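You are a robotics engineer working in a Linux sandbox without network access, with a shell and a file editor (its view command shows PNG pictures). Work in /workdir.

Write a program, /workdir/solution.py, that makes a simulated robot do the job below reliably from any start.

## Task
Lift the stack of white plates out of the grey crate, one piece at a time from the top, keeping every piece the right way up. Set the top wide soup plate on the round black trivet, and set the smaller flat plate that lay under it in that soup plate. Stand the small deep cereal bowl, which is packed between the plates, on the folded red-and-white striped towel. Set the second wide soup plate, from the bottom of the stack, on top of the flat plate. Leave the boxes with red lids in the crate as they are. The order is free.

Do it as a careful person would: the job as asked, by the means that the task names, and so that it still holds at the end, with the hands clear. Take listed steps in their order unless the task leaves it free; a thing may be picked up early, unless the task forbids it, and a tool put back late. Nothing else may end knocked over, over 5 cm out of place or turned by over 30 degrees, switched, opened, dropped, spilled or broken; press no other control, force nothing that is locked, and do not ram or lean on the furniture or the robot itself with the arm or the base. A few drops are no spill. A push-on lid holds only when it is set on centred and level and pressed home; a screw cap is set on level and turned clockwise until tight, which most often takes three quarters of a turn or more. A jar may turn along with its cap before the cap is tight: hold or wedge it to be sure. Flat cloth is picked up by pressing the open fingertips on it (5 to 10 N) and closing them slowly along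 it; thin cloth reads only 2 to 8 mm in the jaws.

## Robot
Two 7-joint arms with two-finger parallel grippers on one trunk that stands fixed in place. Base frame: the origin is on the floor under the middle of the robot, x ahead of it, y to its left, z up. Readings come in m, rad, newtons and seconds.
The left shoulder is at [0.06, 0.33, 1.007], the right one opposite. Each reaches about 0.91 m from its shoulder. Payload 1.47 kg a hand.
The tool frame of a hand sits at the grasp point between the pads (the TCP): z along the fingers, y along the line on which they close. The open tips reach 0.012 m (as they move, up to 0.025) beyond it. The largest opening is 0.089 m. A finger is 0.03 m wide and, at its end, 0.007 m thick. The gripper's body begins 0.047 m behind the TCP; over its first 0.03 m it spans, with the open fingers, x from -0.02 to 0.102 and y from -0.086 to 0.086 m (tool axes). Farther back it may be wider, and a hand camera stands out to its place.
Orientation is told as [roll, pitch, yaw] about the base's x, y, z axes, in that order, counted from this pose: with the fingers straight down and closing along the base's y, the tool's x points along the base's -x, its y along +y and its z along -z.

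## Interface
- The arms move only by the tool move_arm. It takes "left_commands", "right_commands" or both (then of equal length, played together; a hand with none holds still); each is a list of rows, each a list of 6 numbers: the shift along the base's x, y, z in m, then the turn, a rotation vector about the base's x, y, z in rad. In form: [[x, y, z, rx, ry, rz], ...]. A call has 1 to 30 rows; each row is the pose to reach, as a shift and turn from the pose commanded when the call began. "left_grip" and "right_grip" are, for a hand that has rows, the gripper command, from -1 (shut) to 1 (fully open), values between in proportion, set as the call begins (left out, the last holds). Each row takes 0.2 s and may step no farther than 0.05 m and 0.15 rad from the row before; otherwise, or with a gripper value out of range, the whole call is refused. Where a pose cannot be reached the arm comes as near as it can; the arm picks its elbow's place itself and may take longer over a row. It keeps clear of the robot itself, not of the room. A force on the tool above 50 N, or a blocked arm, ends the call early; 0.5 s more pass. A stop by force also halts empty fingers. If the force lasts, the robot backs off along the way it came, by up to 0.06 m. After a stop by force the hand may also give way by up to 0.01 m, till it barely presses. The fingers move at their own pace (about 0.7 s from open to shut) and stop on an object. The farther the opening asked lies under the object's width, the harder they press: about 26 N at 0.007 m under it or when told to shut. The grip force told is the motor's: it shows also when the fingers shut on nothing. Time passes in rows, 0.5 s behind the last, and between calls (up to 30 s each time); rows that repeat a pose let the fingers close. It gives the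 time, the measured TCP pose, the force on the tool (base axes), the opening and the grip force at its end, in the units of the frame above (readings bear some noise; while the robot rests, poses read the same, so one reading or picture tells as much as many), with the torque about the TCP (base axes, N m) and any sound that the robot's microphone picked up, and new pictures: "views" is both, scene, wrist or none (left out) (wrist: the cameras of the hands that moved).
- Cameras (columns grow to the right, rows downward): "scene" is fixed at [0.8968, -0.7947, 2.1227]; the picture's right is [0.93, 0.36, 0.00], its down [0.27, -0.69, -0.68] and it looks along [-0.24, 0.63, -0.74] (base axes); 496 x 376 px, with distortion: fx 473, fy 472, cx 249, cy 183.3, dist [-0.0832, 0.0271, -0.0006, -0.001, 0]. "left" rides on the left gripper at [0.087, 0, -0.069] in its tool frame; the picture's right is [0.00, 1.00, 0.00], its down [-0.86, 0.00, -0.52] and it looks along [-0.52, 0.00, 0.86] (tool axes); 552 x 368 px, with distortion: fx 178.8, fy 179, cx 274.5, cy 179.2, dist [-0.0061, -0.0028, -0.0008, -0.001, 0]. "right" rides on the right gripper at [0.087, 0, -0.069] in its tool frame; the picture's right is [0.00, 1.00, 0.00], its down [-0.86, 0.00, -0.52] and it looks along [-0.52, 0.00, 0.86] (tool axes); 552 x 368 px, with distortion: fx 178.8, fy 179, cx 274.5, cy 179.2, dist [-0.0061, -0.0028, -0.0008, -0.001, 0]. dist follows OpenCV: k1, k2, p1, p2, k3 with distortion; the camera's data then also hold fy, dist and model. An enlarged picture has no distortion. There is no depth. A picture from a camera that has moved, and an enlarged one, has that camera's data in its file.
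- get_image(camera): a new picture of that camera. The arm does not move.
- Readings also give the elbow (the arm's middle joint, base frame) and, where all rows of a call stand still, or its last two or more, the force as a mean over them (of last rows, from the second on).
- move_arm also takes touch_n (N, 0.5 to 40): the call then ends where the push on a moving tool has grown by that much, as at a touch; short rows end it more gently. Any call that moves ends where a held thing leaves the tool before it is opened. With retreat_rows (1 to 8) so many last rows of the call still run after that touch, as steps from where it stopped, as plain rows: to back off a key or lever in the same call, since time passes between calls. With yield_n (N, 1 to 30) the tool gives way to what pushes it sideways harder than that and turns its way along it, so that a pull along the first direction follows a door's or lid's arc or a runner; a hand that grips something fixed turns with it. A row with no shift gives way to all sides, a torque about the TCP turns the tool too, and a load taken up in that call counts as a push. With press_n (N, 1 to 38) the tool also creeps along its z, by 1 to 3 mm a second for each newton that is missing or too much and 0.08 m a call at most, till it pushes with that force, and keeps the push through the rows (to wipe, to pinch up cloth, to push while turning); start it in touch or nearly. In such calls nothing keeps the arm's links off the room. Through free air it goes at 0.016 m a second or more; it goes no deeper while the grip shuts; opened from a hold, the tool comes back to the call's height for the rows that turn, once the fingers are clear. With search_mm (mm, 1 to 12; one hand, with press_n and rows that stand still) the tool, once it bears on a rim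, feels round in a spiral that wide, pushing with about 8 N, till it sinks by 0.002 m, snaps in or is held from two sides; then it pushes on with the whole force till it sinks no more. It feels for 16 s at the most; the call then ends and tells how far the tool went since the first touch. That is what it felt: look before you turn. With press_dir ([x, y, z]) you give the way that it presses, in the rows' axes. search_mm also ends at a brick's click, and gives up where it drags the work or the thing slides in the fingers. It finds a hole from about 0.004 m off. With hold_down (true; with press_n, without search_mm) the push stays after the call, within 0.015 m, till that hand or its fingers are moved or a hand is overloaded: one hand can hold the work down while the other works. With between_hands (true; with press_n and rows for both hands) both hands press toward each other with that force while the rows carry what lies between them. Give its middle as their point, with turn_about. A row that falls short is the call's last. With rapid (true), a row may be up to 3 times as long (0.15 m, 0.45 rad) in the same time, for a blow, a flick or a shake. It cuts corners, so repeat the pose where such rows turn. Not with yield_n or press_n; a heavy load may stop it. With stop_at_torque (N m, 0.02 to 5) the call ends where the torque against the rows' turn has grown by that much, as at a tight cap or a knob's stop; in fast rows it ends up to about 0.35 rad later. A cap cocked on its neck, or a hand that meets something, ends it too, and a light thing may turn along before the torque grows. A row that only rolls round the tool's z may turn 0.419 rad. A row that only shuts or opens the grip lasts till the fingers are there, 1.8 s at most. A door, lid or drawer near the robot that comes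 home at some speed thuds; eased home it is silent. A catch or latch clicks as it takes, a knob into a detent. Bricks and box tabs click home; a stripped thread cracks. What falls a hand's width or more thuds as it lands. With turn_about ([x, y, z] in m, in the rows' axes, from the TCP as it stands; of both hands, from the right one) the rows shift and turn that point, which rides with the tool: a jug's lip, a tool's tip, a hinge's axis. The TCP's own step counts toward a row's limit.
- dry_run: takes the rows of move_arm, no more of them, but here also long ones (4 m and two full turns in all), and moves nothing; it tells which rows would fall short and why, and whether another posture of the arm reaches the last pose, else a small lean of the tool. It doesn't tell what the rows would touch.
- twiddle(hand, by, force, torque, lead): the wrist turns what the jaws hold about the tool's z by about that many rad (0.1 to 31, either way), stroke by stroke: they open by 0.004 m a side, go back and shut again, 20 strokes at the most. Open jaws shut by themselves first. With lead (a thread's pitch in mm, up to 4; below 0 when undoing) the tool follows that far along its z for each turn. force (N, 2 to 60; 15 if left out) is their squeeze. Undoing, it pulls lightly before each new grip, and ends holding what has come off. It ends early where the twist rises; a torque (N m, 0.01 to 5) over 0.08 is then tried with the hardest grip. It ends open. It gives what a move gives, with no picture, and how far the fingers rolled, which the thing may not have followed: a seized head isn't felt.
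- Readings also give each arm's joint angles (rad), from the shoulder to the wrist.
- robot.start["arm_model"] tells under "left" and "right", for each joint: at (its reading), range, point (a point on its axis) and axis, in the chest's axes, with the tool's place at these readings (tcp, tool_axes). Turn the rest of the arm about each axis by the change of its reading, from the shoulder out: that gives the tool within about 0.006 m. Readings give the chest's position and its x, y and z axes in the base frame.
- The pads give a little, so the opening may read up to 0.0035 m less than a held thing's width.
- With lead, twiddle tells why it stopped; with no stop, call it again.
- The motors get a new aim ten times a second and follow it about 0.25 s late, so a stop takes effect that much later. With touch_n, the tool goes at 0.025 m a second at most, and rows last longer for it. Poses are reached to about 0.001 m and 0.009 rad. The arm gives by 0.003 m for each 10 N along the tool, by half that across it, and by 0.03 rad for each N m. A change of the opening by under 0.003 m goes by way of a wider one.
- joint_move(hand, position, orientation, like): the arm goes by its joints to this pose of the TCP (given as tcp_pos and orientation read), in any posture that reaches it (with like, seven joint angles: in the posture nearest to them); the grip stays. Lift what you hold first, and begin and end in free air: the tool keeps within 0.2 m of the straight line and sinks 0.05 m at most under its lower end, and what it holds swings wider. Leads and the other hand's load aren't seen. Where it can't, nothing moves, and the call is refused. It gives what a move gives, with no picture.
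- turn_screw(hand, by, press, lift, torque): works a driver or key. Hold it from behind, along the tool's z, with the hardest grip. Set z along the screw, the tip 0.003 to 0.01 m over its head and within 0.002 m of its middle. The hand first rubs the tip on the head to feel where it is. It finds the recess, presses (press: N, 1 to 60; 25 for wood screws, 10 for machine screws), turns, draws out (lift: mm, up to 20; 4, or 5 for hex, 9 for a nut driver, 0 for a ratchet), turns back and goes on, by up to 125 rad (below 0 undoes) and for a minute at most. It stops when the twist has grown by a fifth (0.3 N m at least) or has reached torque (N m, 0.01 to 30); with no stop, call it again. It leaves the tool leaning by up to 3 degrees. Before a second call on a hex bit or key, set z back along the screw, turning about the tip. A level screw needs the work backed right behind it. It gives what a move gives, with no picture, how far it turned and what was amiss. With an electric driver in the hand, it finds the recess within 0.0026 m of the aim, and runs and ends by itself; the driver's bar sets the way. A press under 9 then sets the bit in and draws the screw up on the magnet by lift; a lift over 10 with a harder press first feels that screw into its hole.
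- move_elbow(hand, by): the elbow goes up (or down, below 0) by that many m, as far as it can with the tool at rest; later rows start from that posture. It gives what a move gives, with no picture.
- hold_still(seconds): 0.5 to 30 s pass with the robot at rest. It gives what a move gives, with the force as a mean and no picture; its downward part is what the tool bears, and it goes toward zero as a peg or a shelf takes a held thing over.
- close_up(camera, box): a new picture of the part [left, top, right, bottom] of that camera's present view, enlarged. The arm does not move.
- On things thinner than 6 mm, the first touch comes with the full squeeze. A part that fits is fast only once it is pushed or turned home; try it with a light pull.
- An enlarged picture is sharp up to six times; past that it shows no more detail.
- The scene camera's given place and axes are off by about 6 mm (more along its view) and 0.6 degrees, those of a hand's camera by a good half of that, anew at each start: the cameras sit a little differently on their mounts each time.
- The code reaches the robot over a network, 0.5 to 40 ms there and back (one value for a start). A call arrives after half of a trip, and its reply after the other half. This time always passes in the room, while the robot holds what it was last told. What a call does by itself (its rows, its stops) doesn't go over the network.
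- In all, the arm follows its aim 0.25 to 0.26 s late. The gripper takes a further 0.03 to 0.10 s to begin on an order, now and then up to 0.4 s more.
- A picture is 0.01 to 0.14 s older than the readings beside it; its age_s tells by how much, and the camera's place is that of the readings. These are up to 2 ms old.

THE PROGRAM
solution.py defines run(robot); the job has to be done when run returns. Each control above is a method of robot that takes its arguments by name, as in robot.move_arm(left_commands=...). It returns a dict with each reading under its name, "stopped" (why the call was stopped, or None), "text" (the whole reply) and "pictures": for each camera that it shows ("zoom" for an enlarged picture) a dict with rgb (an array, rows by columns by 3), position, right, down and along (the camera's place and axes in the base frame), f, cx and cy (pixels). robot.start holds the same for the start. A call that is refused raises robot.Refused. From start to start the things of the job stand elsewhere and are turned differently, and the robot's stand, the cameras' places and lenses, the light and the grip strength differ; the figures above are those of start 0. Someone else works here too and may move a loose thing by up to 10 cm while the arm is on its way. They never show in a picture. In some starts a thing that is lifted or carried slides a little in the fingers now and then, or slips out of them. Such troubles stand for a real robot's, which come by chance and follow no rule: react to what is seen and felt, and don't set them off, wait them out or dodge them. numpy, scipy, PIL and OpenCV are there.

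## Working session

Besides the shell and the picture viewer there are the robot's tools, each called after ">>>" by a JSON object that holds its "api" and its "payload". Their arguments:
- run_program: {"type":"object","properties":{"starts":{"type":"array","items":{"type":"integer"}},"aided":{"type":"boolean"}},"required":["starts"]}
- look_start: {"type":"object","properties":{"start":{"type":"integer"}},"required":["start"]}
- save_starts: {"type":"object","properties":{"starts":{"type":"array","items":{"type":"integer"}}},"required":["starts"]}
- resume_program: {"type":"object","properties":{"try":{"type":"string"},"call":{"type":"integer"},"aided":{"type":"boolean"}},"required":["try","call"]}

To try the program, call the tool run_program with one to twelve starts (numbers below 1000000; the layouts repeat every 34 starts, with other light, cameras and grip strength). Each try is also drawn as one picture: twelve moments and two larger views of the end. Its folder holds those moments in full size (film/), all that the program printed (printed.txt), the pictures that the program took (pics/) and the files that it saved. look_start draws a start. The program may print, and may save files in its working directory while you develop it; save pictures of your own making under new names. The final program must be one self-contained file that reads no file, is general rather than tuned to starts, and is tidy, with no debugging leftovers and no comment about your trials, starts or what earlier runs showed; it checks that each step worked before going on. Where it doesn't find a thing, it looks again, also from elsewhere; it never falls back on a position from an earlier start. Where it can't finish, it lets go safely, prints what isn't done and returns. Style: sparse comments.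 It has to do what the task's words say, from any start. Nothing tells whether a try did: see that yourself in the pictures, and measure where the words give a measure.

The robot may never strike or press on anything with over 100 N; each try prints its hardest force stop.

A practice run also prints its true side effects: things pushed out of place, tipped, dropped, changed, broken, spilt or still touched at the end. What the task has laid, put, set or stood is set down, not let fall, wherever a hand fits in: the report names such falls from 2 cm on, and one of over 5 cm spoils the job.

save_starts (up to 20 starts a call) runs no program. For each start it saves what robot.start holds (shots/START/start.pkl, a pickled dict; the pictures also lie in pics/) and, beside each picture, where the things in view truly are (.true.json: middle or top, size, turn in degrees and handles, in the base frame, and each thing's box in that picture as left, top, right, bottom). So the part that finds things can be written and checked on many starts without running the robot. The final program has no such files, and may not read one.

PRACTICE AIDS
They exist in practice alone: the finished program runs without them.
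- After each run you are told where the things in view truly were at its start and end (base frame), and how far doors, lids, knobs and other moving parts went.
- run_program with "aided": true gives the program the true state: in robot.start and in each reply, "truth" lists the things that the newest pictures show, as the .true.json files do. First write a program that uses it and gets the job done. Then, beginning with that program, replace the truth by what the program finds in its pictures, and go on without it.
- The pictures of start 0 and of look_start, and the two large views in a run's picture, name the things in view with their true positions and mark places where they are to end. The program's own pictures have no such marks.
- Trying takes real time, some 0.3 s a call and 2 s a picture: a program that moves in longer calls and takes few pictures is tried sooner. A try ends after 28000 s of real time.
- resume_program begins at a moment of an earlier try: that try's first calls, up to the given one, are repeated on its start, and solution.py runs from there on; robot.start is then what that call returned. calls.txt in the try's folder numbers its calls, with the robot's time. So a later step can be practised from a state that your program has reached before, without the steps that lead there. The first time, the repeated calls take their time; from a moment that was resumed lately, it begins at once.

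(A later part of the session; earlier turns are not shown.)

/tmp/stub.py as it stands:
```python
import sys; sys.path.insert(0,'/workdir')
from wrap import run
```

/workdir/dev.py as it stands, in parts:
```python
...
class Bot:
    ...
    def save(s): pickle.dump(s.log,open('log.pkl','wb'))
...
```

>>> {"api": "run_program", "payload": {"starts": [300,303,306,309,312,315,318,321,324,327,330,333]}}

```text
start 300: the program ran to its end; ended at 282 s after 214 calls; force stops 0; side effects: none; picture: runs/040_start300/film.png
truly, at the start (base frame, m): striped soup bowl middle [0.759, -0.075, 1.188], turned 0.0 degrees; trivet middle [0.857, 0.246, 0.919], turned -52.0 degrees; side plate middle [0.75, -0.08, 1.168], turned 0.0 degrees; cereal bowl middle [0.75, -0.08, 1.129], turned 0.0 degrees; folded tea towel middle [0.61, 0.31, 0.918], turned 85.0 degrees; striped soup bowl middle [0.75, -0.08, 1.113], turned 0.0 degrees
truly, at the end (base frame, m): striped soup bowl middle [0.864, 0.243, 0.952], turned -24.0 degrees; trivet middle [0.857, 0.246, 0.919], turned -52.0 degrees; side plate middle [0.859, 0.245, 0.949], turned 16.0 degrees; cereal bowl middle [0.608, 0.31, 0.961], turned 8.0 degrees; folded tea towel middle [0.61, 0.31, 0.918], turned 85.0 degrees; striped soup bowl middle [0.864, 0.245, 0.969], turned 35.0 degrees
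truly, parts that move: top sink unit drawer slides from 0 (shut) to 475 (open) mm: 0 at the start, 0 to 0 on the way, 0 at the end; second sink unit drawer slides from 0 (shut) to 475 (open) mm: 0 at the start, 0 to 0 on the way, 0 at the end

start 303: the program ran to its end; ended at 283 s after 216 calls; force stops 0; side effects: none; picture: runs/040_start303/film.png
truly, at the start (base frame, m): striped soup bowl middle [0.709, -0.175, 1.188], turned 0.0 degrees; trivet middle [0.814, 0.188, 0.919], turned -75.0 degrees; side plate middle [0.7, -0.18, 1.168], turned 0.0 degrees; cereal bowl middle [0.7, -0.18, 1.129], turned 0.0 degrees; folded tea towel middle [0.563, 0.1, 0.918], turned -79.0 degrees; striped soup bowl middle [0.7, -0.18, 1.113], turned 0.0 degrees
truly, at the end (base frame, m): striped soup bowl middle [0.814, 0.186, 0.952], turned -23.0 degrees; trivet middle [0.814, 0.188, 0.919], turned -75.0 degrees; side plate middle [0.813, 0.187, 0.949], turned 17.0 degrees; cereal bowl middle [0.568, 0.102, 0.961], turned 20.0 degrees; folded tea towel middle [0.563, 0.1, 0.918], turned -79.0 degrees; striped soup bowl middle [0.812, 0.189, 0.969], turned 38.0 degrees; oblong box lid middle [0.7, -0.18, 1.081], turned 0.0 degrees; food box middle [0.7, -0.18, 1.051], turned 0.0 degrees
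truly, parts that move: second sink unit drawer slides from 0 (shut) to 475 (open) mm: 0 at the start, 0 to 0 on the way, 0 at the end; top sink unit drawer slides from 0 (shut) to 475 (open) mm: 0 at the start, 0 to 0 on the way, 0 at the end
Trying the cereal bowl again: the right arm falls short.

start 306: the program ran to its end; ended at 285 s after 213 calls; force stops 0; side effects: none; picture: runs/040_start306/film.png
truly, at the start (base frame, m): striped soup bowl middle [0.759, -0.125, 1.188], turned 0.0 degrees; trivet middle [0.862, 0.148, 0.919], turned 14.0 degrees; side plate middle [0.75, -0.13, 1.168], turned 0.0 degrees; cereal bowl middle [0.75, -0.13, 1.129], turned 0.0 degrees; folded tea towel middle [0.619, 0.24, 0.918], turned -15.0 degrees; striped soup bowl middle [0.75, -0.13, 1.113], turned 0.0 degrees
truly, at the end (base frame, m): striped soup bowl middle [0.864, 0.149, 0.952], turned -27.0 degrees; trivet middle [0.862, 0.148, 0.919], turned 14.0 degrees; side plate middle [0.863, 0.151, 0.949], turned 11.0 degrees; cereal bowl middle [0.624, 0.24, 0.961], turned 21.0 degrees; folded tea towel middle [0.619, 0.24, 0.918], turned -15.0 degrees; striped soup bowl middle [0.867, 0.151, 0.969], turned 33.0 degrees
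truly, parts that move: second sink unit drawer slides from 0 (shut) to 475 (open) mm: 0 at the start, 0 to 0 on the way, 0 at the end; top sink unit drawer slides from 0 (shut) to 475 (open) mm: 0 at the start, 0 to 0 on the way, 0 at the end

start 309: the program ran to its end; ended at 294 s after 214 calls; force stops 0; side effects: none; picture: runs/040_start309/film.png
truly, at the start (base frame, m): striped soup bowl middle [0.759, -0.125, 1.188], turned 0.0 degrees; trivet middle [0.885, 0.237, 0.919], turned -175.0 degrees; side plate middle [0.75, -0.13, 1.168], turned 0.0 degrees; cereal bowl middle [0.75, -0.13, 1.129], turned 0.0 degrees; folded tea towel middle [0.638, 0.204, 0.918], turned 121.0 degrees; striped soup bowl middle [0.75, -0.13, 1.113], turned 0.0 degrees
truly, at the end (base frame, m): striped soup bowl middle [0.884, 0.236, 0.952], turned -22.0 degrees; trivet middle [0.885, 0.237, 0.919], turned -175.0 degrees; side plate middle [0.883, 0.238, 0.949], turned 16.0 degrees; cereal bowl middle [0.635, 0.205, 0.961], turned 20.0 degrees; folded tea towel middle [0.638, 0.204, 0.918], turned 121.0 degrees; striped soup bowl middle [0.884, 0.234, 0.969], turned 40.0 degrees
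truly, parts that move: top sink unit drawer slides from 0 (shut) to 475 (open) mm: 0 at the start, 0 to 0 on the way, 0 at the end; second sink unit drawer slides from 0 (shut) to 475 (open) mm: 0 at the start, 0 to 0 on the way, 0 at the end

start 312: the program ran to its end; ended at 286 s after 214 calls; force stops 0; side effects: none; picture: runs/040_start312/film.png
truly, at the start (base frame, m): striped soup bowl middle [0.809, -0.125, 1.188], turned 0.0 degrees; trivet middle [0.893, 0.163, 0.919], turned 165.0 degrees; side plate middle [0.8, -0.13, 1.168], turned 0.0 degrees; cereal bowl middle [0.8, -0.13, 1.129], turned 0.0 degrees; folded tea towel middle [0.655, 0.178, 0.918], turned 110.0 degrees; striped soup bowl middle [0.8, -0.13, 1.113], turned 0.0 degrees
truly, at the end (base frame, m): striped soup bowl middle [0.896, 0.159, 0.952], turned -25.0 degrees; trivet middle [0.893, 0.163, 0.919], turned 165.0 degrees; side plate middle [0.888, 0.168, 0.95], turned 12.0 degrees; cereal bowl middle [0.653, 0.18, 0.961], turned 34.0 degrees; folded tea towel middle [0.655, 0.178, 0.918], turned 110.0 degrees; striped soup bowl middle [0.892, 0.158, 0.969], turned 22.0 degrees
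truly, parts that move: top sink unit drawer slides from 0 (shut) to 475 (open) mm: 0 at the start, 0 to 0 on the way, 0 at the end; second sink unit drawer slides from 0 (shut) to 475 (open) mm: 0 at the start, 0 to 0 on the way, 0 at the end

start 315: the program ran to its end; ended at 389 s after 256 calls; force stops 0; side effects: none; picture: runs/040_start315/film.png
truly, at the start (base frame, m): striped soup bowl middle [0.759, -0.125, 1.188], turned 0.0 degrees; trivet middle [0.915, 0.233, 0.919], turned -170.0 degrees; side plate middle [0.75, -0.13, 1.168], turned 0.0 degrees; cereal bowl middle [0.75, -0.13, 1.129], turned 0.0 degrees; folded tea towel middle [0.616, 0.177, 0.918], turned 62.0 degrees; striped soup bowl middle [0.75, -0.13, 1.113], turned 0.0 degrees
truly, at the end (base frame, m): striped soup bowl middle [0.908, 0.234, 0.952], turned -22.0 degrees; trivet middle [0.915, 0.233, 0.919], turned -170.0 degrees; side plate middle [0.908, 0.236, 0.949], turned 19.0 degrees; cereal bowl middle [0.607, 0.178, 0.961], turned 31.0 degrees; folded tea towel middle [0.617, 0.177, 0.918], turned 62.0 degrees; striped soup bowl middle [0.908, 0.236, 0.969], turned 43.0 degrees
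truly, parts that move: top sink unit drawer slides from 0 (shut) to 475 (open) mm: 0 at the start, 0 to 0 on the way, 0 at the end; second sink unit drawer slides from 0 (shut) to 475 (open) mm: 0 at the start, 0 to 0 on the way, 0 at the end
Trying the cereal bowl again: it is not where it was.
Trying the cereal bowl again: it is not where it was.
Trying the cereal bowl again: it is not where it was.

start 318: the program ran to its end; ended at 291 s after 213 calls; force stops 0; side effects: none; picture: runs/040_start318/film.png
truly, at the start (base frame, m): striped soup bowl middle [0.809, -0.075, 1.188], turned 0.0 degrees; trivet middle [0.931, 0.287, 0.919], turned -103.0 degrees; side plate middle [0.8, -0.08, 1.168], turned 0.0 degrees; cereal bowl middle [0.8, -0.08, 1.129], turned 0.0 degrees; folded tea towel middle [0.68, 0.261, 0.918], turned -2.0 degrees; striped soup bowl middle [0.8, -0.08, 1.113], turned 0.0 degrees
truly, at the end (base frame, m): striped soup bowl middle [0.936, 0.289, 0.952], turned -22.0 degrees; trivet middle [0.931, 0.287, 0.919], turned -103.0 degrees; side plate middle [0.933, 0.288, 0.949], turned 22.0 degrees; cereal bowl middle [0.677, 0.265, 0.961], turned -9.0 degrees; folded tea towel middle [0.68, 0.261, 0.918], turned -2.0 degrees; striped soup bowl middle [0.933, 0.289, 0.969], turned 37.0 degrees
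truly, parts that move: top sink unit drawer slides from 0 (shut) to 475 (open) mm: 0 at the start, 0 to 0 on the way, 0 at the end; second sink unit drawer slides from 0 (shut) to 475 (open) mm: 0 at the start, 0 to 0 on the way, 0 at the end

start 321: the program ran to its end; ended at 287 s after 214 calls; force stops 0; side effects: none; picture: runs/040_start321/film.png
truly, at the start (base frame, m): striped soup bowl middle [0.759, -0.075, 1.188], turned 0.0 degrees; trivet middle [0.824, 0.249, 0.919], turned -96.0 degrees; side plate middle [0.75, -0.08, 1.168], turned 0.0 degrees; cereal bowl middle [0.75, -0.08, 1.129], turned 0.0 degrees; folded tea towel middle [0.596, 0.254, 0.918], turned -110.0 degrees; striped soup bowl middle [0.75, -0.08, 1.113], turned 0.0 degrees
truly, at the end (base frame, m): striped soup bowl middle [0.826, 0.248, 0.952], turned -24.0 degrees; trivet middle [0.824, 0.249, 0.919], turned -96.0 degrees; side plate middle [0.823, 0.25, 0.949], turned 17.0 degrees; cereal bowl middle [0.592, 0.254, 0.961], turned 28.0 degrees; folded tea towel middle [0.596, 0.254, 0.918], turned -110.0 degrees; striped soup bowl middle [0.825, 0.248, 0.969], turned 44.0 degrees
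truly, parts that move: top sink unit drawer slides from 0 (shut) to 475 (open) mm: 0 at the start, 0 to 0 on the way, 0 at the end; second sink unit drawer slides from 0 (shut) to 475 (open) mm: 0 at the start, 0 to 0 on the way, 0 at the end

start 324: the program ran to its end; ended at 336 s after 246 calls; force stops 0; side effects: none; picture: runs/040_start324/film.png
truly, at the start (base frame, m): striped soup bowl middle [0.759, -0.125, 1.188], turned 0.0 degrees; trivet middle [0.863, 0.149, 0.919], turned -73.0 degrees; side plate middle [0.75, -0.13, 1.168], turned 0.0 degrees; cereal bowl middle [0.75, -0.13, 1.129], turned 0.0 degrees; folded tea towel middle [0.614, 0.231, 0.918], turned 15.0 degrees; striped soup bowl middle [0.75, -0.13, 1.113], turned 0.0 degrees
truly, at the end (base frame, m): striped soup bowl middle [0.864, 0.154, 0.952], turned -27.0 degrees; trivet middle [0.863, 0.149, 0.919], turned -73.0 degrees; side plate middle [0.864, 0.155, 0.949], turned 10.0 degrees; cereal bowl middle [0.617, 0.233, 0.961], turned 28.0 degrees; folded tea towel middle [0.614, 0.231, 0.918], turned 15.0 degrees; striped soup bowl middle [0.864, 0.156, 0.969], turned 33.0 degrees
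truly, parts that move: top sink unit drawer slides from 0 (shut) to 475 (open) mm: 0 at the start, 0 to 0 on the way, 0 at the end; second sink unit drawer slides from 0 (shut) to 475 (open) mm: 0 at the start, 0 to 0 on the way, 0 at the end
Trying the cereal bowl again: it slid in the fingers.

start 327: the program ran to its end; ended at 284 s after 213 calls; force stops 0; side effects: none; picture: runs/040_start327/film.png
truly, at the start (base frame, m): striped soup bowl middle [0.809, -0.125, 1.188], turned 0.0 degrees; trivet middle [0.893, 0.218, 0.919], turned -9.0 degrees; side plate middle [0.8, -0.13, 1.168], turned 0.0 degrees; cereal bowl middle [0.8, -0.13, 1.129], turned 0.0 degrees; folded tea towel middle [0.66, 0.246, 0.918], turned 100.0 degrees; striped soup bowl middle [0.8, -0.13, 1.113], turned 0.0 degrees
truly, at the end (base frame, m): striped soup bowl middle [0.893, 0.212, 0.952], turned -22.0 degrees; trivet middle [0.893, 0.218, 0.919], turned -9.0 degrees; side plate middle [0.894, 0.213, 0.949], turned 15.0 degrees; cereal bowl middle [0.656, 0.246, 0.961], turned 20.0 degrees; folded tea towel middle [0.66, 0.246, 0.918], turned 100.0 degrees; striped soup bowl middle [0.894, 0.212, 0.969], turned 23.0 degrees
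truly, parts that move: top sink unit drawer slides from 0 (shut) to 475 (open) mm: 0 at the start, 0 to 0 on the way, 0 at the end; second sink unit drawer slides from 0 (shut) to 475 (open) mm: 0 at the start, 0 to 0 on the way, 0 at the end

start 330: the program ran to its end; ended at 129 s after 84 calls; force stops 0; side effects: none; picture: runs/040_start330/film.png
truly, at the start (base frame, m): striped soup bowl middle [0.759, -0.125, 1.188], turned 0.0 degrees; trivet middle [0.849, 0.216, 0.919], turned -127.0 degrees; side plate middle [0.75, -0.13, 1.168], turned 0.0 degrees; cereal bowl middle [0.75, -0.13, 1.129], turned 0.0 degrees; folded tea towel middle [0.615, 0.2, 0.918], turned 0.0 degrees; striped soup bowl middle [0.75, -0.13, 1.113], turned 0.0 degrees
truly, at the end (base frame, m): striped soup bowl middle [0.849, 0.218, 0.954], turned -68.0 degrees; side plate middle [0.717, 0.113, 0.924], turned -65.0 degrees; cereal bowl middle [0.744, -0.063, 1.121], turned -7.0 degrees; folded tea towel middle [0.577, 0.225, 0.918], turned -15.0 degrees; striped soup bowl middle [0.75, -0.09, 1.114], turned 0.0 degrees
truly, parts that move: top sink unit drawer slides from 0 (shut) to 475 (open) mm: 0 at the start, 0 to 0 on the way, 0 at the end; second sink unit drawer slides from 0 (shut) to 475 (open) mm: 0 at the start, 0 to 0 on the way, 0 at the end
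Trying the top soup plate again: it slipped out of the fingers.
Stopped: there is no way to grip the flat plate where it lies. Not in place: the flat plate, the cereal bowl, the second soup plate

start 333: the program ran to its end; ended at 284 s after 216 calls; force stops 0; side effects: none; picture: runs/040_start333/film.png
truly, at the start (base frame, m): striped soup bowl middle [0.809, -0.075, 1.188], turned 0.0 degrees; trivet middle [0.901, 0.234, 0.919], turned -96.0 degrees; side plate middle [0.8, -0.08, 1.168], turned 0.0 degrees; cereal bowl middle [0.8, -0.08, 1.129], turned 0.0 degrees; folded tea towel middle [0.667, 0.177, 0.918], turned -96.0 degrees; striped soup bowl middle [0.8, -0.08, 1.113], turned 0.0 degrees
truly, at the end (base frame, m): striped soup bowl middle [0.903, 0.231, 0.952], turned -25.0 degrees; trivet middle [0.901, 0.234, 0.919], turned -96.0 degrees; side plate middle [0.902, 0.231, 0.949], turned 16.0 degrees; cereal bowl middle [0.666, 0.176, 0.961], turned 1.0 degrees; folded tea towel middle [0.667, 0.177, 0.918], turned -96.0 degrees; striped soup bowl middle [0.904, 0.231, 0.969], turned 25.0 degrees
truly, parts that move: top sink unit drawer slides from 0 (shut) to 475 (open) mm: 0 at the start, 0 to 0 on the way, 0 at the end; second sink unit drawer slides from 0 (shut) to 475 (open) mm: 0 at the start, 0 to 0 on the way, 0 at the end
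```

View /workdir/runs/040_start330/film.png

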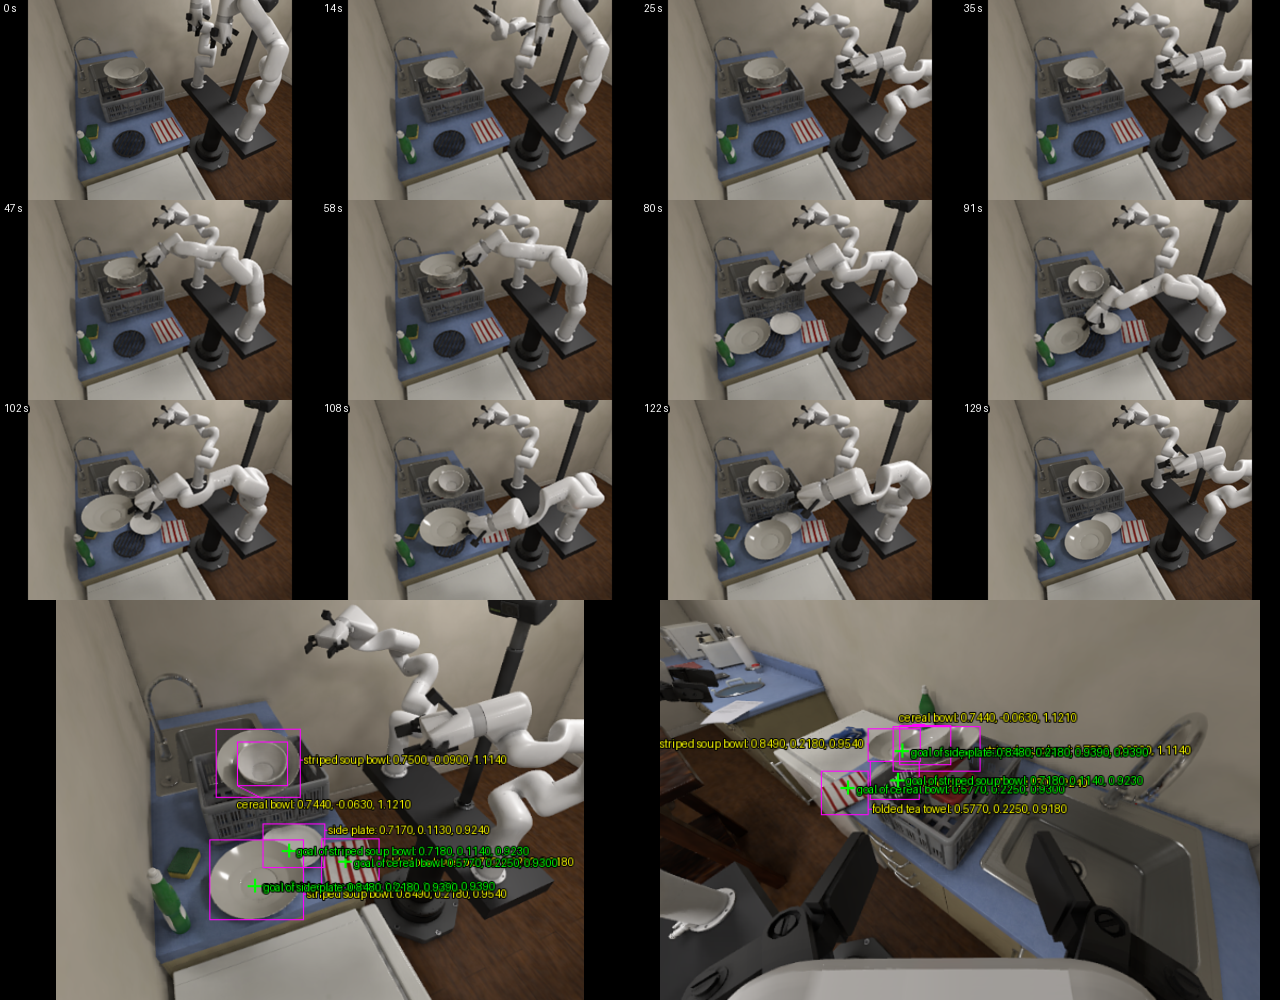

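```bash
cd /workdir; ls runs/040_start330 runs/040_start330/pics runs/040_start330/film; cut -c1-260 runs/040_start330/calls.txt | sed -n 8,70p
```

```text
runs/040_start330:
calls.txt
film
film.png
pics
printed.txt
solution.py

runs/040_start330/film:
00_0s.png
01_14s.png
02_25s.png
03_35s.png
04_47s.png
05_58s.png
06_80s.png
07_91s.png
08_102s.png
09_108s.png
10_122s.png
11_129s.png

runs/040_start330/pics:
000_left.json
000_left.png
000_right.json
000_right.png
000_scene.json
000_scene.png
005_zoom.json
005_zoom.png
011_zoom.json
011_zoom.png
015_left.json
015_left.png
016_right.json
016_right.png
017_left.json
017_left.png
019_right.json
019_right.png
023_left.json
023_left.png
025_left.json
025_left.png
033_left.json
033_left.png
034_right.json
034_right.png
036_left.json
036_left.png
037_right.json
037_right.png
042_left.json
042_left.png
043_right.json
043_right.png
050_left.json
050_left.png
051_right.json
051_right.png
056_left.json
056_left.png
058_left.json
058_left.png
066_left.json
066_left.png
067_right.json
067_right.png
070_left.json
070_left.png
071_right.json
071_right.png
079_left.json
079_left.png
080_left.json
080_left.png
081_right.json
081_right.png
084_left.json
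084_left.png
085_left.json
085_left.png
086_right.json
086_right.png
099_left.json
099_left.png
100_right.json
100_right.png
101_left.json
101_left.png
103_right.json
103_right.png
8 19.7 s close_up
9 22.8 s joint_move
10 25.0 s joint_move
11 25.0 s get_image
12 25.1 s get_image
13 35.2 s get_image
14 35.3 s get_image
15 39.4 s joint_move
16 41.8 s move_arm
17 41.9 s get_image
18 43.3 s move_arm
19 43.3 s get_image
20 44.1 s move_arm
21 47.0 s move_arm
22 47.8 s move_arm
23 49.9 s move_arm
24 52.2 s move_arm
25 52.3 s get_image
26 52.3 s get_image
27 53.9 s move_arm
28 53.9 s get_image
29 54.0 s get_image
30 56.4 s move_arm
31 57.5 s move_arm
32 58.5 s move_arm
33 58.6 s get_image
34 58.6 s get_image
35 60.2 s move_arm
36 61.7 s move_arm
37 63.7 s move_arm
38 65.9 s joint_move
39 67.3 s move_arm
40 67.3 s get_image
41 67.3 s get_image
42 79.5 s joint_move
43 81.2 s move_arm
44 82.7 s move_arm
45 82.7 s get_image
46 84.1 s move_arm
47 84.2 s get_image
48 85.0 s move_arm
49 87.9 s move_arm
50 89.1 s move_arm
51 91.2 s move_arm
52 92.9 s move_arm
53 92.9 s get_image
54 93.0 s get_image
55 97.0 s move_arm
56 97.0 s get_image
57 97.1 s get_image
58 99.5 s move_arm
59 101.2 s move_arm
60 102.2 s move_arm
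61 103.3 s move_arm
62 104.3 s move_arm
63 105.1 s move_arm
64 105.1 s get_image
65 105.2 s get_image
66 105.2 s get_image
67 108.2 s move_arm
68 108.2 s get_image
69 108.3 s get_image
70 108.3 s get_image
```

```bash
cd /workdir; cp /tmp/stub.py solution.py
```

```text
(no output)
```

>>> {"api": "run_program", "payload": {"starts": [330,315,303], "aided": true}}

```text
start 330: the program ran to its end; ended at 391 s after 276 calls; force stops 0; side effects: none; picture: runs/041_start330/film.png
truly, at the start (base frame, m): striped soup bowl middle [0.759, -0.125, 1.188], turned 0.0 degrees; trivet middle [0.849, 0.216, 0.919], turned -127.0 degrees; side plate middle [0.75, -0.13, 1.168], turned 0.0 degrees; cereal bowl middle [0.75, -0.13, 1.129], turned 0.0 degrees; folded tea towel middle [0.615, 0.2, 0.918], turned 0.0 degrees; striped soup bowl middle [0.75, -0.13, 1.113], turned 0.0 degrees
truly, at the end (base frame, m): striped soup bowl middle [0.854, 0.212, 0.952], turned -25.0 degrees; trivet middle [0.849, 0.216, 0.919], turned -127.0 degrees; side plate middle [0.854, 0.213, 0.949], turned 14.0 degrees; cereal bowl middle [0.62, 0.205, 0.961], turned 40.0 degrees; folded tea towel middle [0.615, 0.2, 0.918], turned 0.0 degrees; striped soup bowl middle [0.859, 0.208, 0.969], turned 40.0 degrees
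truly, parts that move: top sink unit drawer slides from 0 (shut) to 475 (open) mm: 0 at the start, 0 to 0 on the way, 0 at the end; second sink unit drawer slides from 0 (shut) to 475 (open) mm: 0 at the start, 0 to 0 on the way, 0 at the end

start 315: the program ran to its end; ended at 327 s after 240 calls; force stops 0; side effects: none; picture: runs/041_start315/film.png
truly, at the start (base frame, m): striped soup bowl middle [0.759, -0.125, 1.188], turned 0.0 degrees; trivet middle [0.915, 0.233, 0.919], turned -170.0 degrees; side plate middle [0.75, -0.13, 1.168], turned 0.0 degrees; cereal bowl middle [0.75, -0.13, 1.129], turned 0.0 degrees; folded tea towel middle [0.616, 0.177, 0.918], turned 62.0 degrees; striped soup bowl middle [0.75, -0.13, 1.113], turned 0.0 degrees
truly, at the end (base frame, m): striped soup bowl middle [0.908, 0.228, 0.952], turned -21.0 degrees; trivet middle [0.915, 0.233, 0.919], turned -170.0 degrees; side plate middle [0.908, 0.229, 0.949], turned 16.0 degrees; cereal bowl middle [0.626, 0.18, 0.961], turned 33.0 degrees; folded tea towel middle [0.616, 0.177, 0.918], turned 62.0 degrees; striped soup bowl middle [0.908, 0.229, 0.969], turned 42.0 degrees
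truly, parts that move: top sink unit drawer slides from 0 (shut) to 475 (open) mm: 0 at the start, 0 to 0 on the way, 0 at the end; second sink unit drawer slides from 0 (shut) to 475 (open) mm: 0 at the start, 0 to 0 on the way, 0 at the end

start 303: the program ran to its end; ended at 292 s after 217 calls; force stops 0; side effects: none; picture: runs/041_start303/film.png
truly, at the start (base frame, m): striped soup bowl middle [0.709, -0.175, 1.188], turned 0.0 degrees; trivet middle [0.814, 0.188, 0.919], turned -75.0 degrees; side plate middle [0.7, -0.18, 1.168], turned 0.0 degrees; cereal bowl middle [0.7, -0.18, 1.129], turned 0.0 degrees; folded tea towel middle [0.563, 0.1, 0.918], turned -79.0 degrees; striped soup bowl middle [0.7, -0.18, 1.113], turned 0.0 degrees
truly, at the end (base frame, m): striped soup bowl middle [0.814, 0.186, 0.952], turned -22.0 degrees; trivet middle [0.814, 0.188, 0.919], turned -75.0 degrees; side plate middle [0.813, 0.188, 0.949], turned 19.0 degrees; cereal bowl middle [0.566, 0.102, 0.961], turned 23.0 degrees; folded tea towel middle [0.564, 0.1, 0.918], turned -79.0 degrees; striped soup bowl middle [0.811, 0.188, 0.969], turned 39.0 degrees; oblong box lid middle [0.7, -0.18, 1.081], turned 0.0 degrees; food box middle [0.7, -0.18, 1.051], turned 0.0 degrees
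truly, parts that move: second sink unit drawer slides from 0 (shut) to 475 (open) mm: 0 at the start, 0 to 0 on the way, 0 at the end; top sink unit drawer slides from 0 (shut) to 475 (open) mm: 0 at the start, 0 to 0 on the way, 0 at the end
```

```bash
cd /workdir; cp job.py solution.py; python3 summ.py 041; sed -n 18,110p runs/041_start330/trace.txt | cut -c1-200
```

```text
041_start303 top  2/t0 flat  2/t1 last  4/t1 bowl  3/t0 | 41-41-41-41 38-38-38-38 39-39v10-39-39v10 41-41-41-41 | short1
041_start315 top  9/t0 flat  1/t1 last  1/t1 bowl 10/t0 | 41-35v54 41-41-41-41 36-36-36-36 32-32-32v13-32v10 41-41-32-32v12 | Trying the top soup plate again: it slid in the fingers. pop, pop snap, snap 
041_start330 top  6/t0 flat  1/t0 last  6/t0 bowl  7/t0 | 41-41-33-33 36-36-36-36 37v18 37v10-37v16 32-36-36v12-36v11 41-41-41-41 | Trying the cereal bowl again: it slid in the fingers. Trying the cereal bowl again: it slid in the fingers. pop, pop snap, snap 
18 44 l grasp<pick [0.6103, -0.0867, 1.2391] F [-0.7, 0.1, 0.1] T0.03 w 0.0215 q [ 0.7  0.2 -0.7  0.8] 
   ~ best_fit [0.7594, -0.1231, 1.2108] t0 [0.789] r0.127
20 44 l grasp<pick [0.6184, -0.0908, 1.2356] F [1.0, -0.2, 0.8] T0.05 w 0.0215 q [ 0.7  0.3 -0.7  0.8] 
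21 47 l grasp<pick [0.6517, -0.0997, 1.2093] F [0.7, 0.6, 0.4] T0.05 w 0.0215 q [ 0.6  0.4 -0.7  0.7] 
22 48 l grasp<pick [0.6496, -0.0979, 1.2043] F [-0.1, 0.0, 0.1] T0.02 w 0.0108 q [ 0.6  0.3 -0.7  0.7] {'heard': 'pop, pop'}
23 50 l grip<grasp [0.6498, -0.0976, 1.2037] F [0.5, 0.5, -0.8] T0.27 w 0.0041 q [ 0.6  0.3 -0.7  0.7] {'heard': 'snap, snap'}
   ~ grasp bite 0.0410
24 52 l lift [0.6498, -0.0973, 1.2385] F [-0.9, -0.4, -5.0] T0.58 w 0.0041 q [ 0.6  0.4 -0.6  0.8] 
       cereal b [0.75, -0.13, 1.128] t0 | oblong b [0.75, -0.13, 1.08] t0 | side pla [0.75, -0.13, 1.167] t0 | striped  [0.75, -0.13, 1.112] t0 | striped  [0.761, -0.127, 1.223] t1
   ~ measure bite 0.0410 droop 0.000
27 54 l lift [0.65, -0.0983, 1.2531] F [0.3, 0.4, -4.8] T0.61 w 0.0041 q [ 0.6  0.4 -0.6  0.8] 
       striped  [0.761, -0.127, 1.239] t1
   ~ measure bite 0.0410 droop 0.000
30 57 l cross_stack<carry [0.6575, -0.0759, 1.253] F [-0.2, -0.1, -6.1] T0.56 w 0.0041 q [ 0.6  0.3 -0.6  0.8] 
31 58 l cross_stack<carry [0.6656, -0.044, 1.2528] F [0.7, -0.6, -5.1] T0.60 w 0.0041 q [ 0.5  0.3 -0.5  0.7] 
32 59 l cross_stack<carry [0.6734, -0.0161, 1.2525] F [-0.9, -0.7, -5.1] T0.58 w 0.0041 q [ 0.4  0.2 -0.4  0.6] 
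33 60 l cross_stack<carry [0.6833, 0.0113, 1.2549] F [0.7, 0.0, -4.3] T0.63 w 0.0041 q [ 0.4  0.2 -0.3  0.6] 
34 61 l cross_stack<carry [0.689, 0.0416, 1.2513] F [0.1, -0.4, -4.4] T0.55 w 0.0041 q [ 0.3  0.2 -0.2  0.5] 
35 64 l carry [0.7603, 0.2831, 1.2535] F [-0.8, -0.1, -5.1] T0.62 w 0.0041 q [-0.3  0.3  0.6  0.9] 
       dish soa [1.06, 0.23, 1.022] t0 | striped  [0.856, 0.21, 1.235] t1
   ~ measure bite 0.0333 droop 0.000
   ~ best_fit [0.8504, 0.2176, 0.9251] t0 [0.935] r0.090
39 68 l carry [0.7533, 0.2887, 1.0814] F [-0.6, 0.3, -3.5] T0.61 w 0.0041 q [-0.3  0.3  0.9  0.6] 
       striped  [0.849, 0.215, 1.063] t0
       striped  [0.849, 0.215, 1.062] t0
       striped  [0.849, 0.215, 1.061] t0
   ~ measure bite 0.0333 droop 0.001
   ~ best_fit [0.85, 0.2182, 0.9259] t0 [0.879] r0.090
43 71 l carry [0.7553, 0.2863, 0.9945] F [0.0, 0.1, -4.4] T0.61 w 0.0041 q [-0.3  0.4  1.1  0.4] 
44 72 l set_down [0.7543, 0.2872, 0.9901] F [-0.5, 0.2, -5.7] T0.63 w 0.0041 q [-0.4  0.4  1.1  0.4] 
45 74 l set_down [0.7536, 0.288, 0.9735] F [0.3, 0.0, -2.3] T0.43 w 0.0041 q [-0.4  0.4  1.2  0.4] {'stopped in row 8 (left hand)': 'the force on the tool changed by as much as was asked; the commande
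46 76 l grip<let_go [0.7536, 0.2881, 0.9719] F [0.2, 0.1, 0.2] T0.03 w 0.0117 q [-0.4  0.4  1.2  0.4] 
47 77 l let_go [0.7554, 0.2871, 0.9749] F [0.5, -0.2, -0.5] T0.05 w 0.02 q [-0.4  0.4  1.2  0.4] 
48 79 l let_go [0.719, 0.3122, 1.0064] F [-0.1, -0.6, -0.3] T0.02 w 0.02 q [-0.4  0.3  1.2  0.5] 
49 81 l rise<withdraw [0.7186, 0.3113, 1.2601] F [-0.1, 0.7, 0.4] T0.04 w 0.02 q [-0.4  0.2  0.7  0.9] 
50 84 l withdraw [0.7398, 0.2001, 1.298] F [0.2, -0.8, -0.2] T0.03 w 0.02 q [-0.1  0.2  0.2  0.6] 
51 86 l joint_move [0.4551, 0.2374, 1.3155] F [1.0, -0.6, 0.3] T0.01 w 0.02 q [ 0.4 -0.9 -0.   0.4] 
       striped  [0.853, 0.213, 0.952] t0
   ~ best_fit [0.8549, 0.2137, 0.9737] t1 [0.767] r0.127
   ~ best_fit [0.7493, -0.1283, 1.1779] t0 [0.95  0.833] r0.099
   ~ best_fit [0.8532, 0.2141, 0.9753] t0 [0.72] r0.127
   ~ plan_hold az 126 skew 0
57 94 l joint_move [0.7402, 0.2003, 1.2999] F [-0.6, 0.2, -0.2] T0.05 w 0.0889 q [0.2 0.2 0.3 0.6] 
58 96 l grasp<pick [0.6498, 0.0048, 1.2484] F [-0.2, 0.1, -0.2] T0.04 w 0.0226 q [0.2 0.1 1.  0.5] 
   ~ best_fit [0.751, -0.13, 1.1773] t0 [0.943] r0.099
60 98 l grasp<pick [0.6707, -0.0225, 1.1946] F [0.1, 0.4, -0.4] T0.05 w 0.0226 q [0.2 0.2 1.1 0.4] 
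   ~ best_fit [0.7504, -0.1297, 1.1776] t1 [0.936] r0.099
62 99 l grasp<pick [0.6782, -0.0298, 1.1916] F [-0.4, 0.1, 0.0] T0.01 w 0.0226 q [0.3 0.2 1.1 0.4] 
63 100 l grasp<pick [0.6885, -0.0473, 1.182] F [0.2, -0.7, -0.5] T0.05 w 0.0226 q [0.3 0.3 1.  0.4] 
64 101 l grasp<pick [0.6889, -0.046, 1.1805] F [0.5, -0.9, 0.2] T0.03 w 0.0102 q [0.3 0.3 1.1 0.4] 
65 103 l grip<grasp [0.6895, -0.0458, 1.1802] F [0.8, -0.4, 0.0] T0.36 w 0.0046 q [0.3 0.3 1.  0.4] 
   ~ grasp bite 0.0196
66 105 l draw_out<pick [0.6902, -0.0461, 1.1886] F [0.1, -1.1, -4.1] T0.31 w 0.0046 q [0.3 0.3 1.  0.4] 
67 106 l draw_out<pick [0.6774, -0.0304, 1.1879] F [0.4, 0.0, -3.9] T0.38 w 0.0046 q [0.3 0.2 1.1 0.4] 
68 108 l draw_out<pick [0.6787, -0.03, 1.1821] F [0.5, -0.5, -1.1] T0.21 w 0.0046 q [0.3 0.2 1.1 0.4] {'stopped in row 6 (left hand)': 'the force on the tool changed by as much as was asked; the comma
69 109 l grip<let_go [0.6787, -0.0299, 1.1825] F [0.0, -0.6, -0.2] T0.05 w 0.0127 q [0.3 0.2 1.1 0.4] 
70 110 l let_go<draw_out [0.6795, -0.0306, 1.1855] F [0.0, 0.3, -0.1] T0.01 w 0.0208 q [0.3 0.3 1.1 0.4] 
71 112 l let_go<draw_out [0.6574, -0.0016, 1.2009] F [1.2, 0.7, -0.5] T0.06 w 0.0208 q [0.2 0.1 1.1 0.5] 
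72 113 l grasp<pick [0.6385, 0.02, 1.2511] F [0.1, -0.8, -0.4] T0.02 w 0.0221 q [0.2 0.  1.  0.6] 
       side pla [0.74, -0.116, 1.167] t4
   ~ best_fit [0.7421, -0.1162, 1.1781] t4 [0.957] r0.099
74 115 l grasp<pick [0.6634, -0.009, 1.2033] F [0.7, -0.5, 0.7] T0.03 w 0.0221 q [0.2 0.2 0.9 0.5] 
   ~ best_fit [0.7411, -0.1162, 1.1789] t4 [0.916] r0.099
76 116 l grasp<pick [0.6693, -0.0175, 1.2007] F [-0.3, -0.1, 0.7] T0.03 w 0.0221 q [0.2 0.2 0.9 0.5] 
77 118 l grasp<pick [0.6889, -0.0471, 1.1829] F [-0.2, 0.6, -0.1] T0.03 w 0.0221 q [0.3 0.3 0.9 0.4] 
78 119 l grasp<pick [0.6888, -0.0442, 1.1816] F [0.1, -0.2, -0.6] T0.04 w 0.0112 q [0.3 0.3 0.9 0.4] 
79 122 l grip<grasp [0.6889, -0.0445, 1.1817] F [-0.1, -0.3, 0.7] T0.32 w 0.0046 q [0.3 0.3 0.9 0.4] 
   ~ grasp bite 0.0360
80 124 l lift [0.6881, -0.0428, 1.2155] F [-0.3, 0.2, -3.3] T0.32 w 0.0046 q [0.3 0.3 0.8 0.5] 
       side pla [0.74, -0.115, 1.2] t7
   ~ measure bite 0.0360 droop 0.004
83 126 l lift [0.6895, -0.0464, 1.2599] F [0.0, -0.2, -3.9] T0.27 w 0.0046 q [0.4 0.4 0.5 0.8] 
       side pla [0.739, -0.116, 1.233] t15
       side pla [0.739, -0.117, 1.233] t15
   ~ measure bite 0.0360 droop 0.003
86 128 l cross_stack<carry [0.6975, -0.0224, 1.2592] F [0.2, 0.7, -3.5] T0.26 w 0.0046 q [0.4 0.4 0.5 0.8] 
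87 129 l cross_stack<carry [0.7048, 0.0055, 1.2607] F [0.2, 0.3, -4.2] T0.29 w 0.0046 q [0.3 0.4 0.5 0.8] 
88 130 l cross_stack<carry [0.7141, 0.0356, 1.2611] F [-0.4, -0.2, -3.0] T0.26 w 0.0046 q [0.3 0.3 0.5 0.8] 
89 131 l cross_stack<carry [0.7223, 0.0634, 1.2585] F [-0.1, -0.3, -3.9] T0.24 w 0.0046 q [0.2 0.3 0.6 0.8] 
90 132 l cross_stack<carry [0.7304, 0.0925, 1.2612] F [0.3, -0.8, -4.3] T0.32 w 0.0046 q [0.2 0.3 0.6 0.9] 
91 134 l carry [0.783, 0.2672, 1.2605] F [0.9, -0.2, -2.9] T0.31 w 0.0046 q [-0.   0.4  0.7  1. ] 
       side pla [0.851, 0.215, 1.233] t15
   ~ measure bite 0.0360 droop 0.003
   ~ best_fit [0.853, 0.2158, 0.9759] t0 [0.914] r0.127
95 138 l carry [0.783, 0.2655, 1.1108] F [0.0, -0.3, -3.3] T0.27 w 0.0046 q [-0.1  0.4  0.9  0.6] 
       side pla [0.852, 0.214, 1.082] t15
   ~ measure bite 0.0360 droop 0.004
   ~ best_fit [0.8533, 0.215, 0.9748] t0 [0.771] r0.127
99 141 l carry [0.7829, 0.2685, 1.0292] F [0.1, 0.6, -2.6] T0.26 w 0.0045 q [-0.1  0.4  1.1  0.5] 
100 142 l set_down [0.7831, 0.2662, 1.0203] F [-0.2, -0.5, -3.7] T0.30 w 0.0045 q [-0.1  0.4  1.1  0.5] 
101 144 l set_down [0.7817, 0.267, 0.9967] F [-0.4, 0.0, -2.5] T0.17 w 0.0045 q [-0.1  0.5  1.1  0.5] {'stopped in row 10 (left hand)': 'the force on the tool changed by as much as was asked; the comm
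102 146 l let_in [0.7826, 0.266, 0.9999] F [-2.3, 1.4, -0.6] T0.05 w 0.0124 q [-0.1  0.5  1.1  0.5] 
103 146 l let_in [0.787, 0.2636, 1.0048] F [-1.3, 1.8, -2.3] T0.06 w 0.0266 q [-0.1  0.5  1.1  0.5] 
```

```bash
cd /workdir; python3 - <<'E'
from PIL import Image
d='runs/040_start330/pics/'
n=['025_left','033_left','036_left','042_left','034_right','037_right','043_right','051_right']
ims=[Image.open(d+k+'.png').convert('RGB') for k in n]
W=Image.new('RGB',(552*3,368*3))
for i,k in enumerate([1,2,3,4,5,6,0,7]): W.paste(ims[k],(552*(i%3),368*(i//3)))
W.save('view/s330.png')
E
```

```text
(no output)
```

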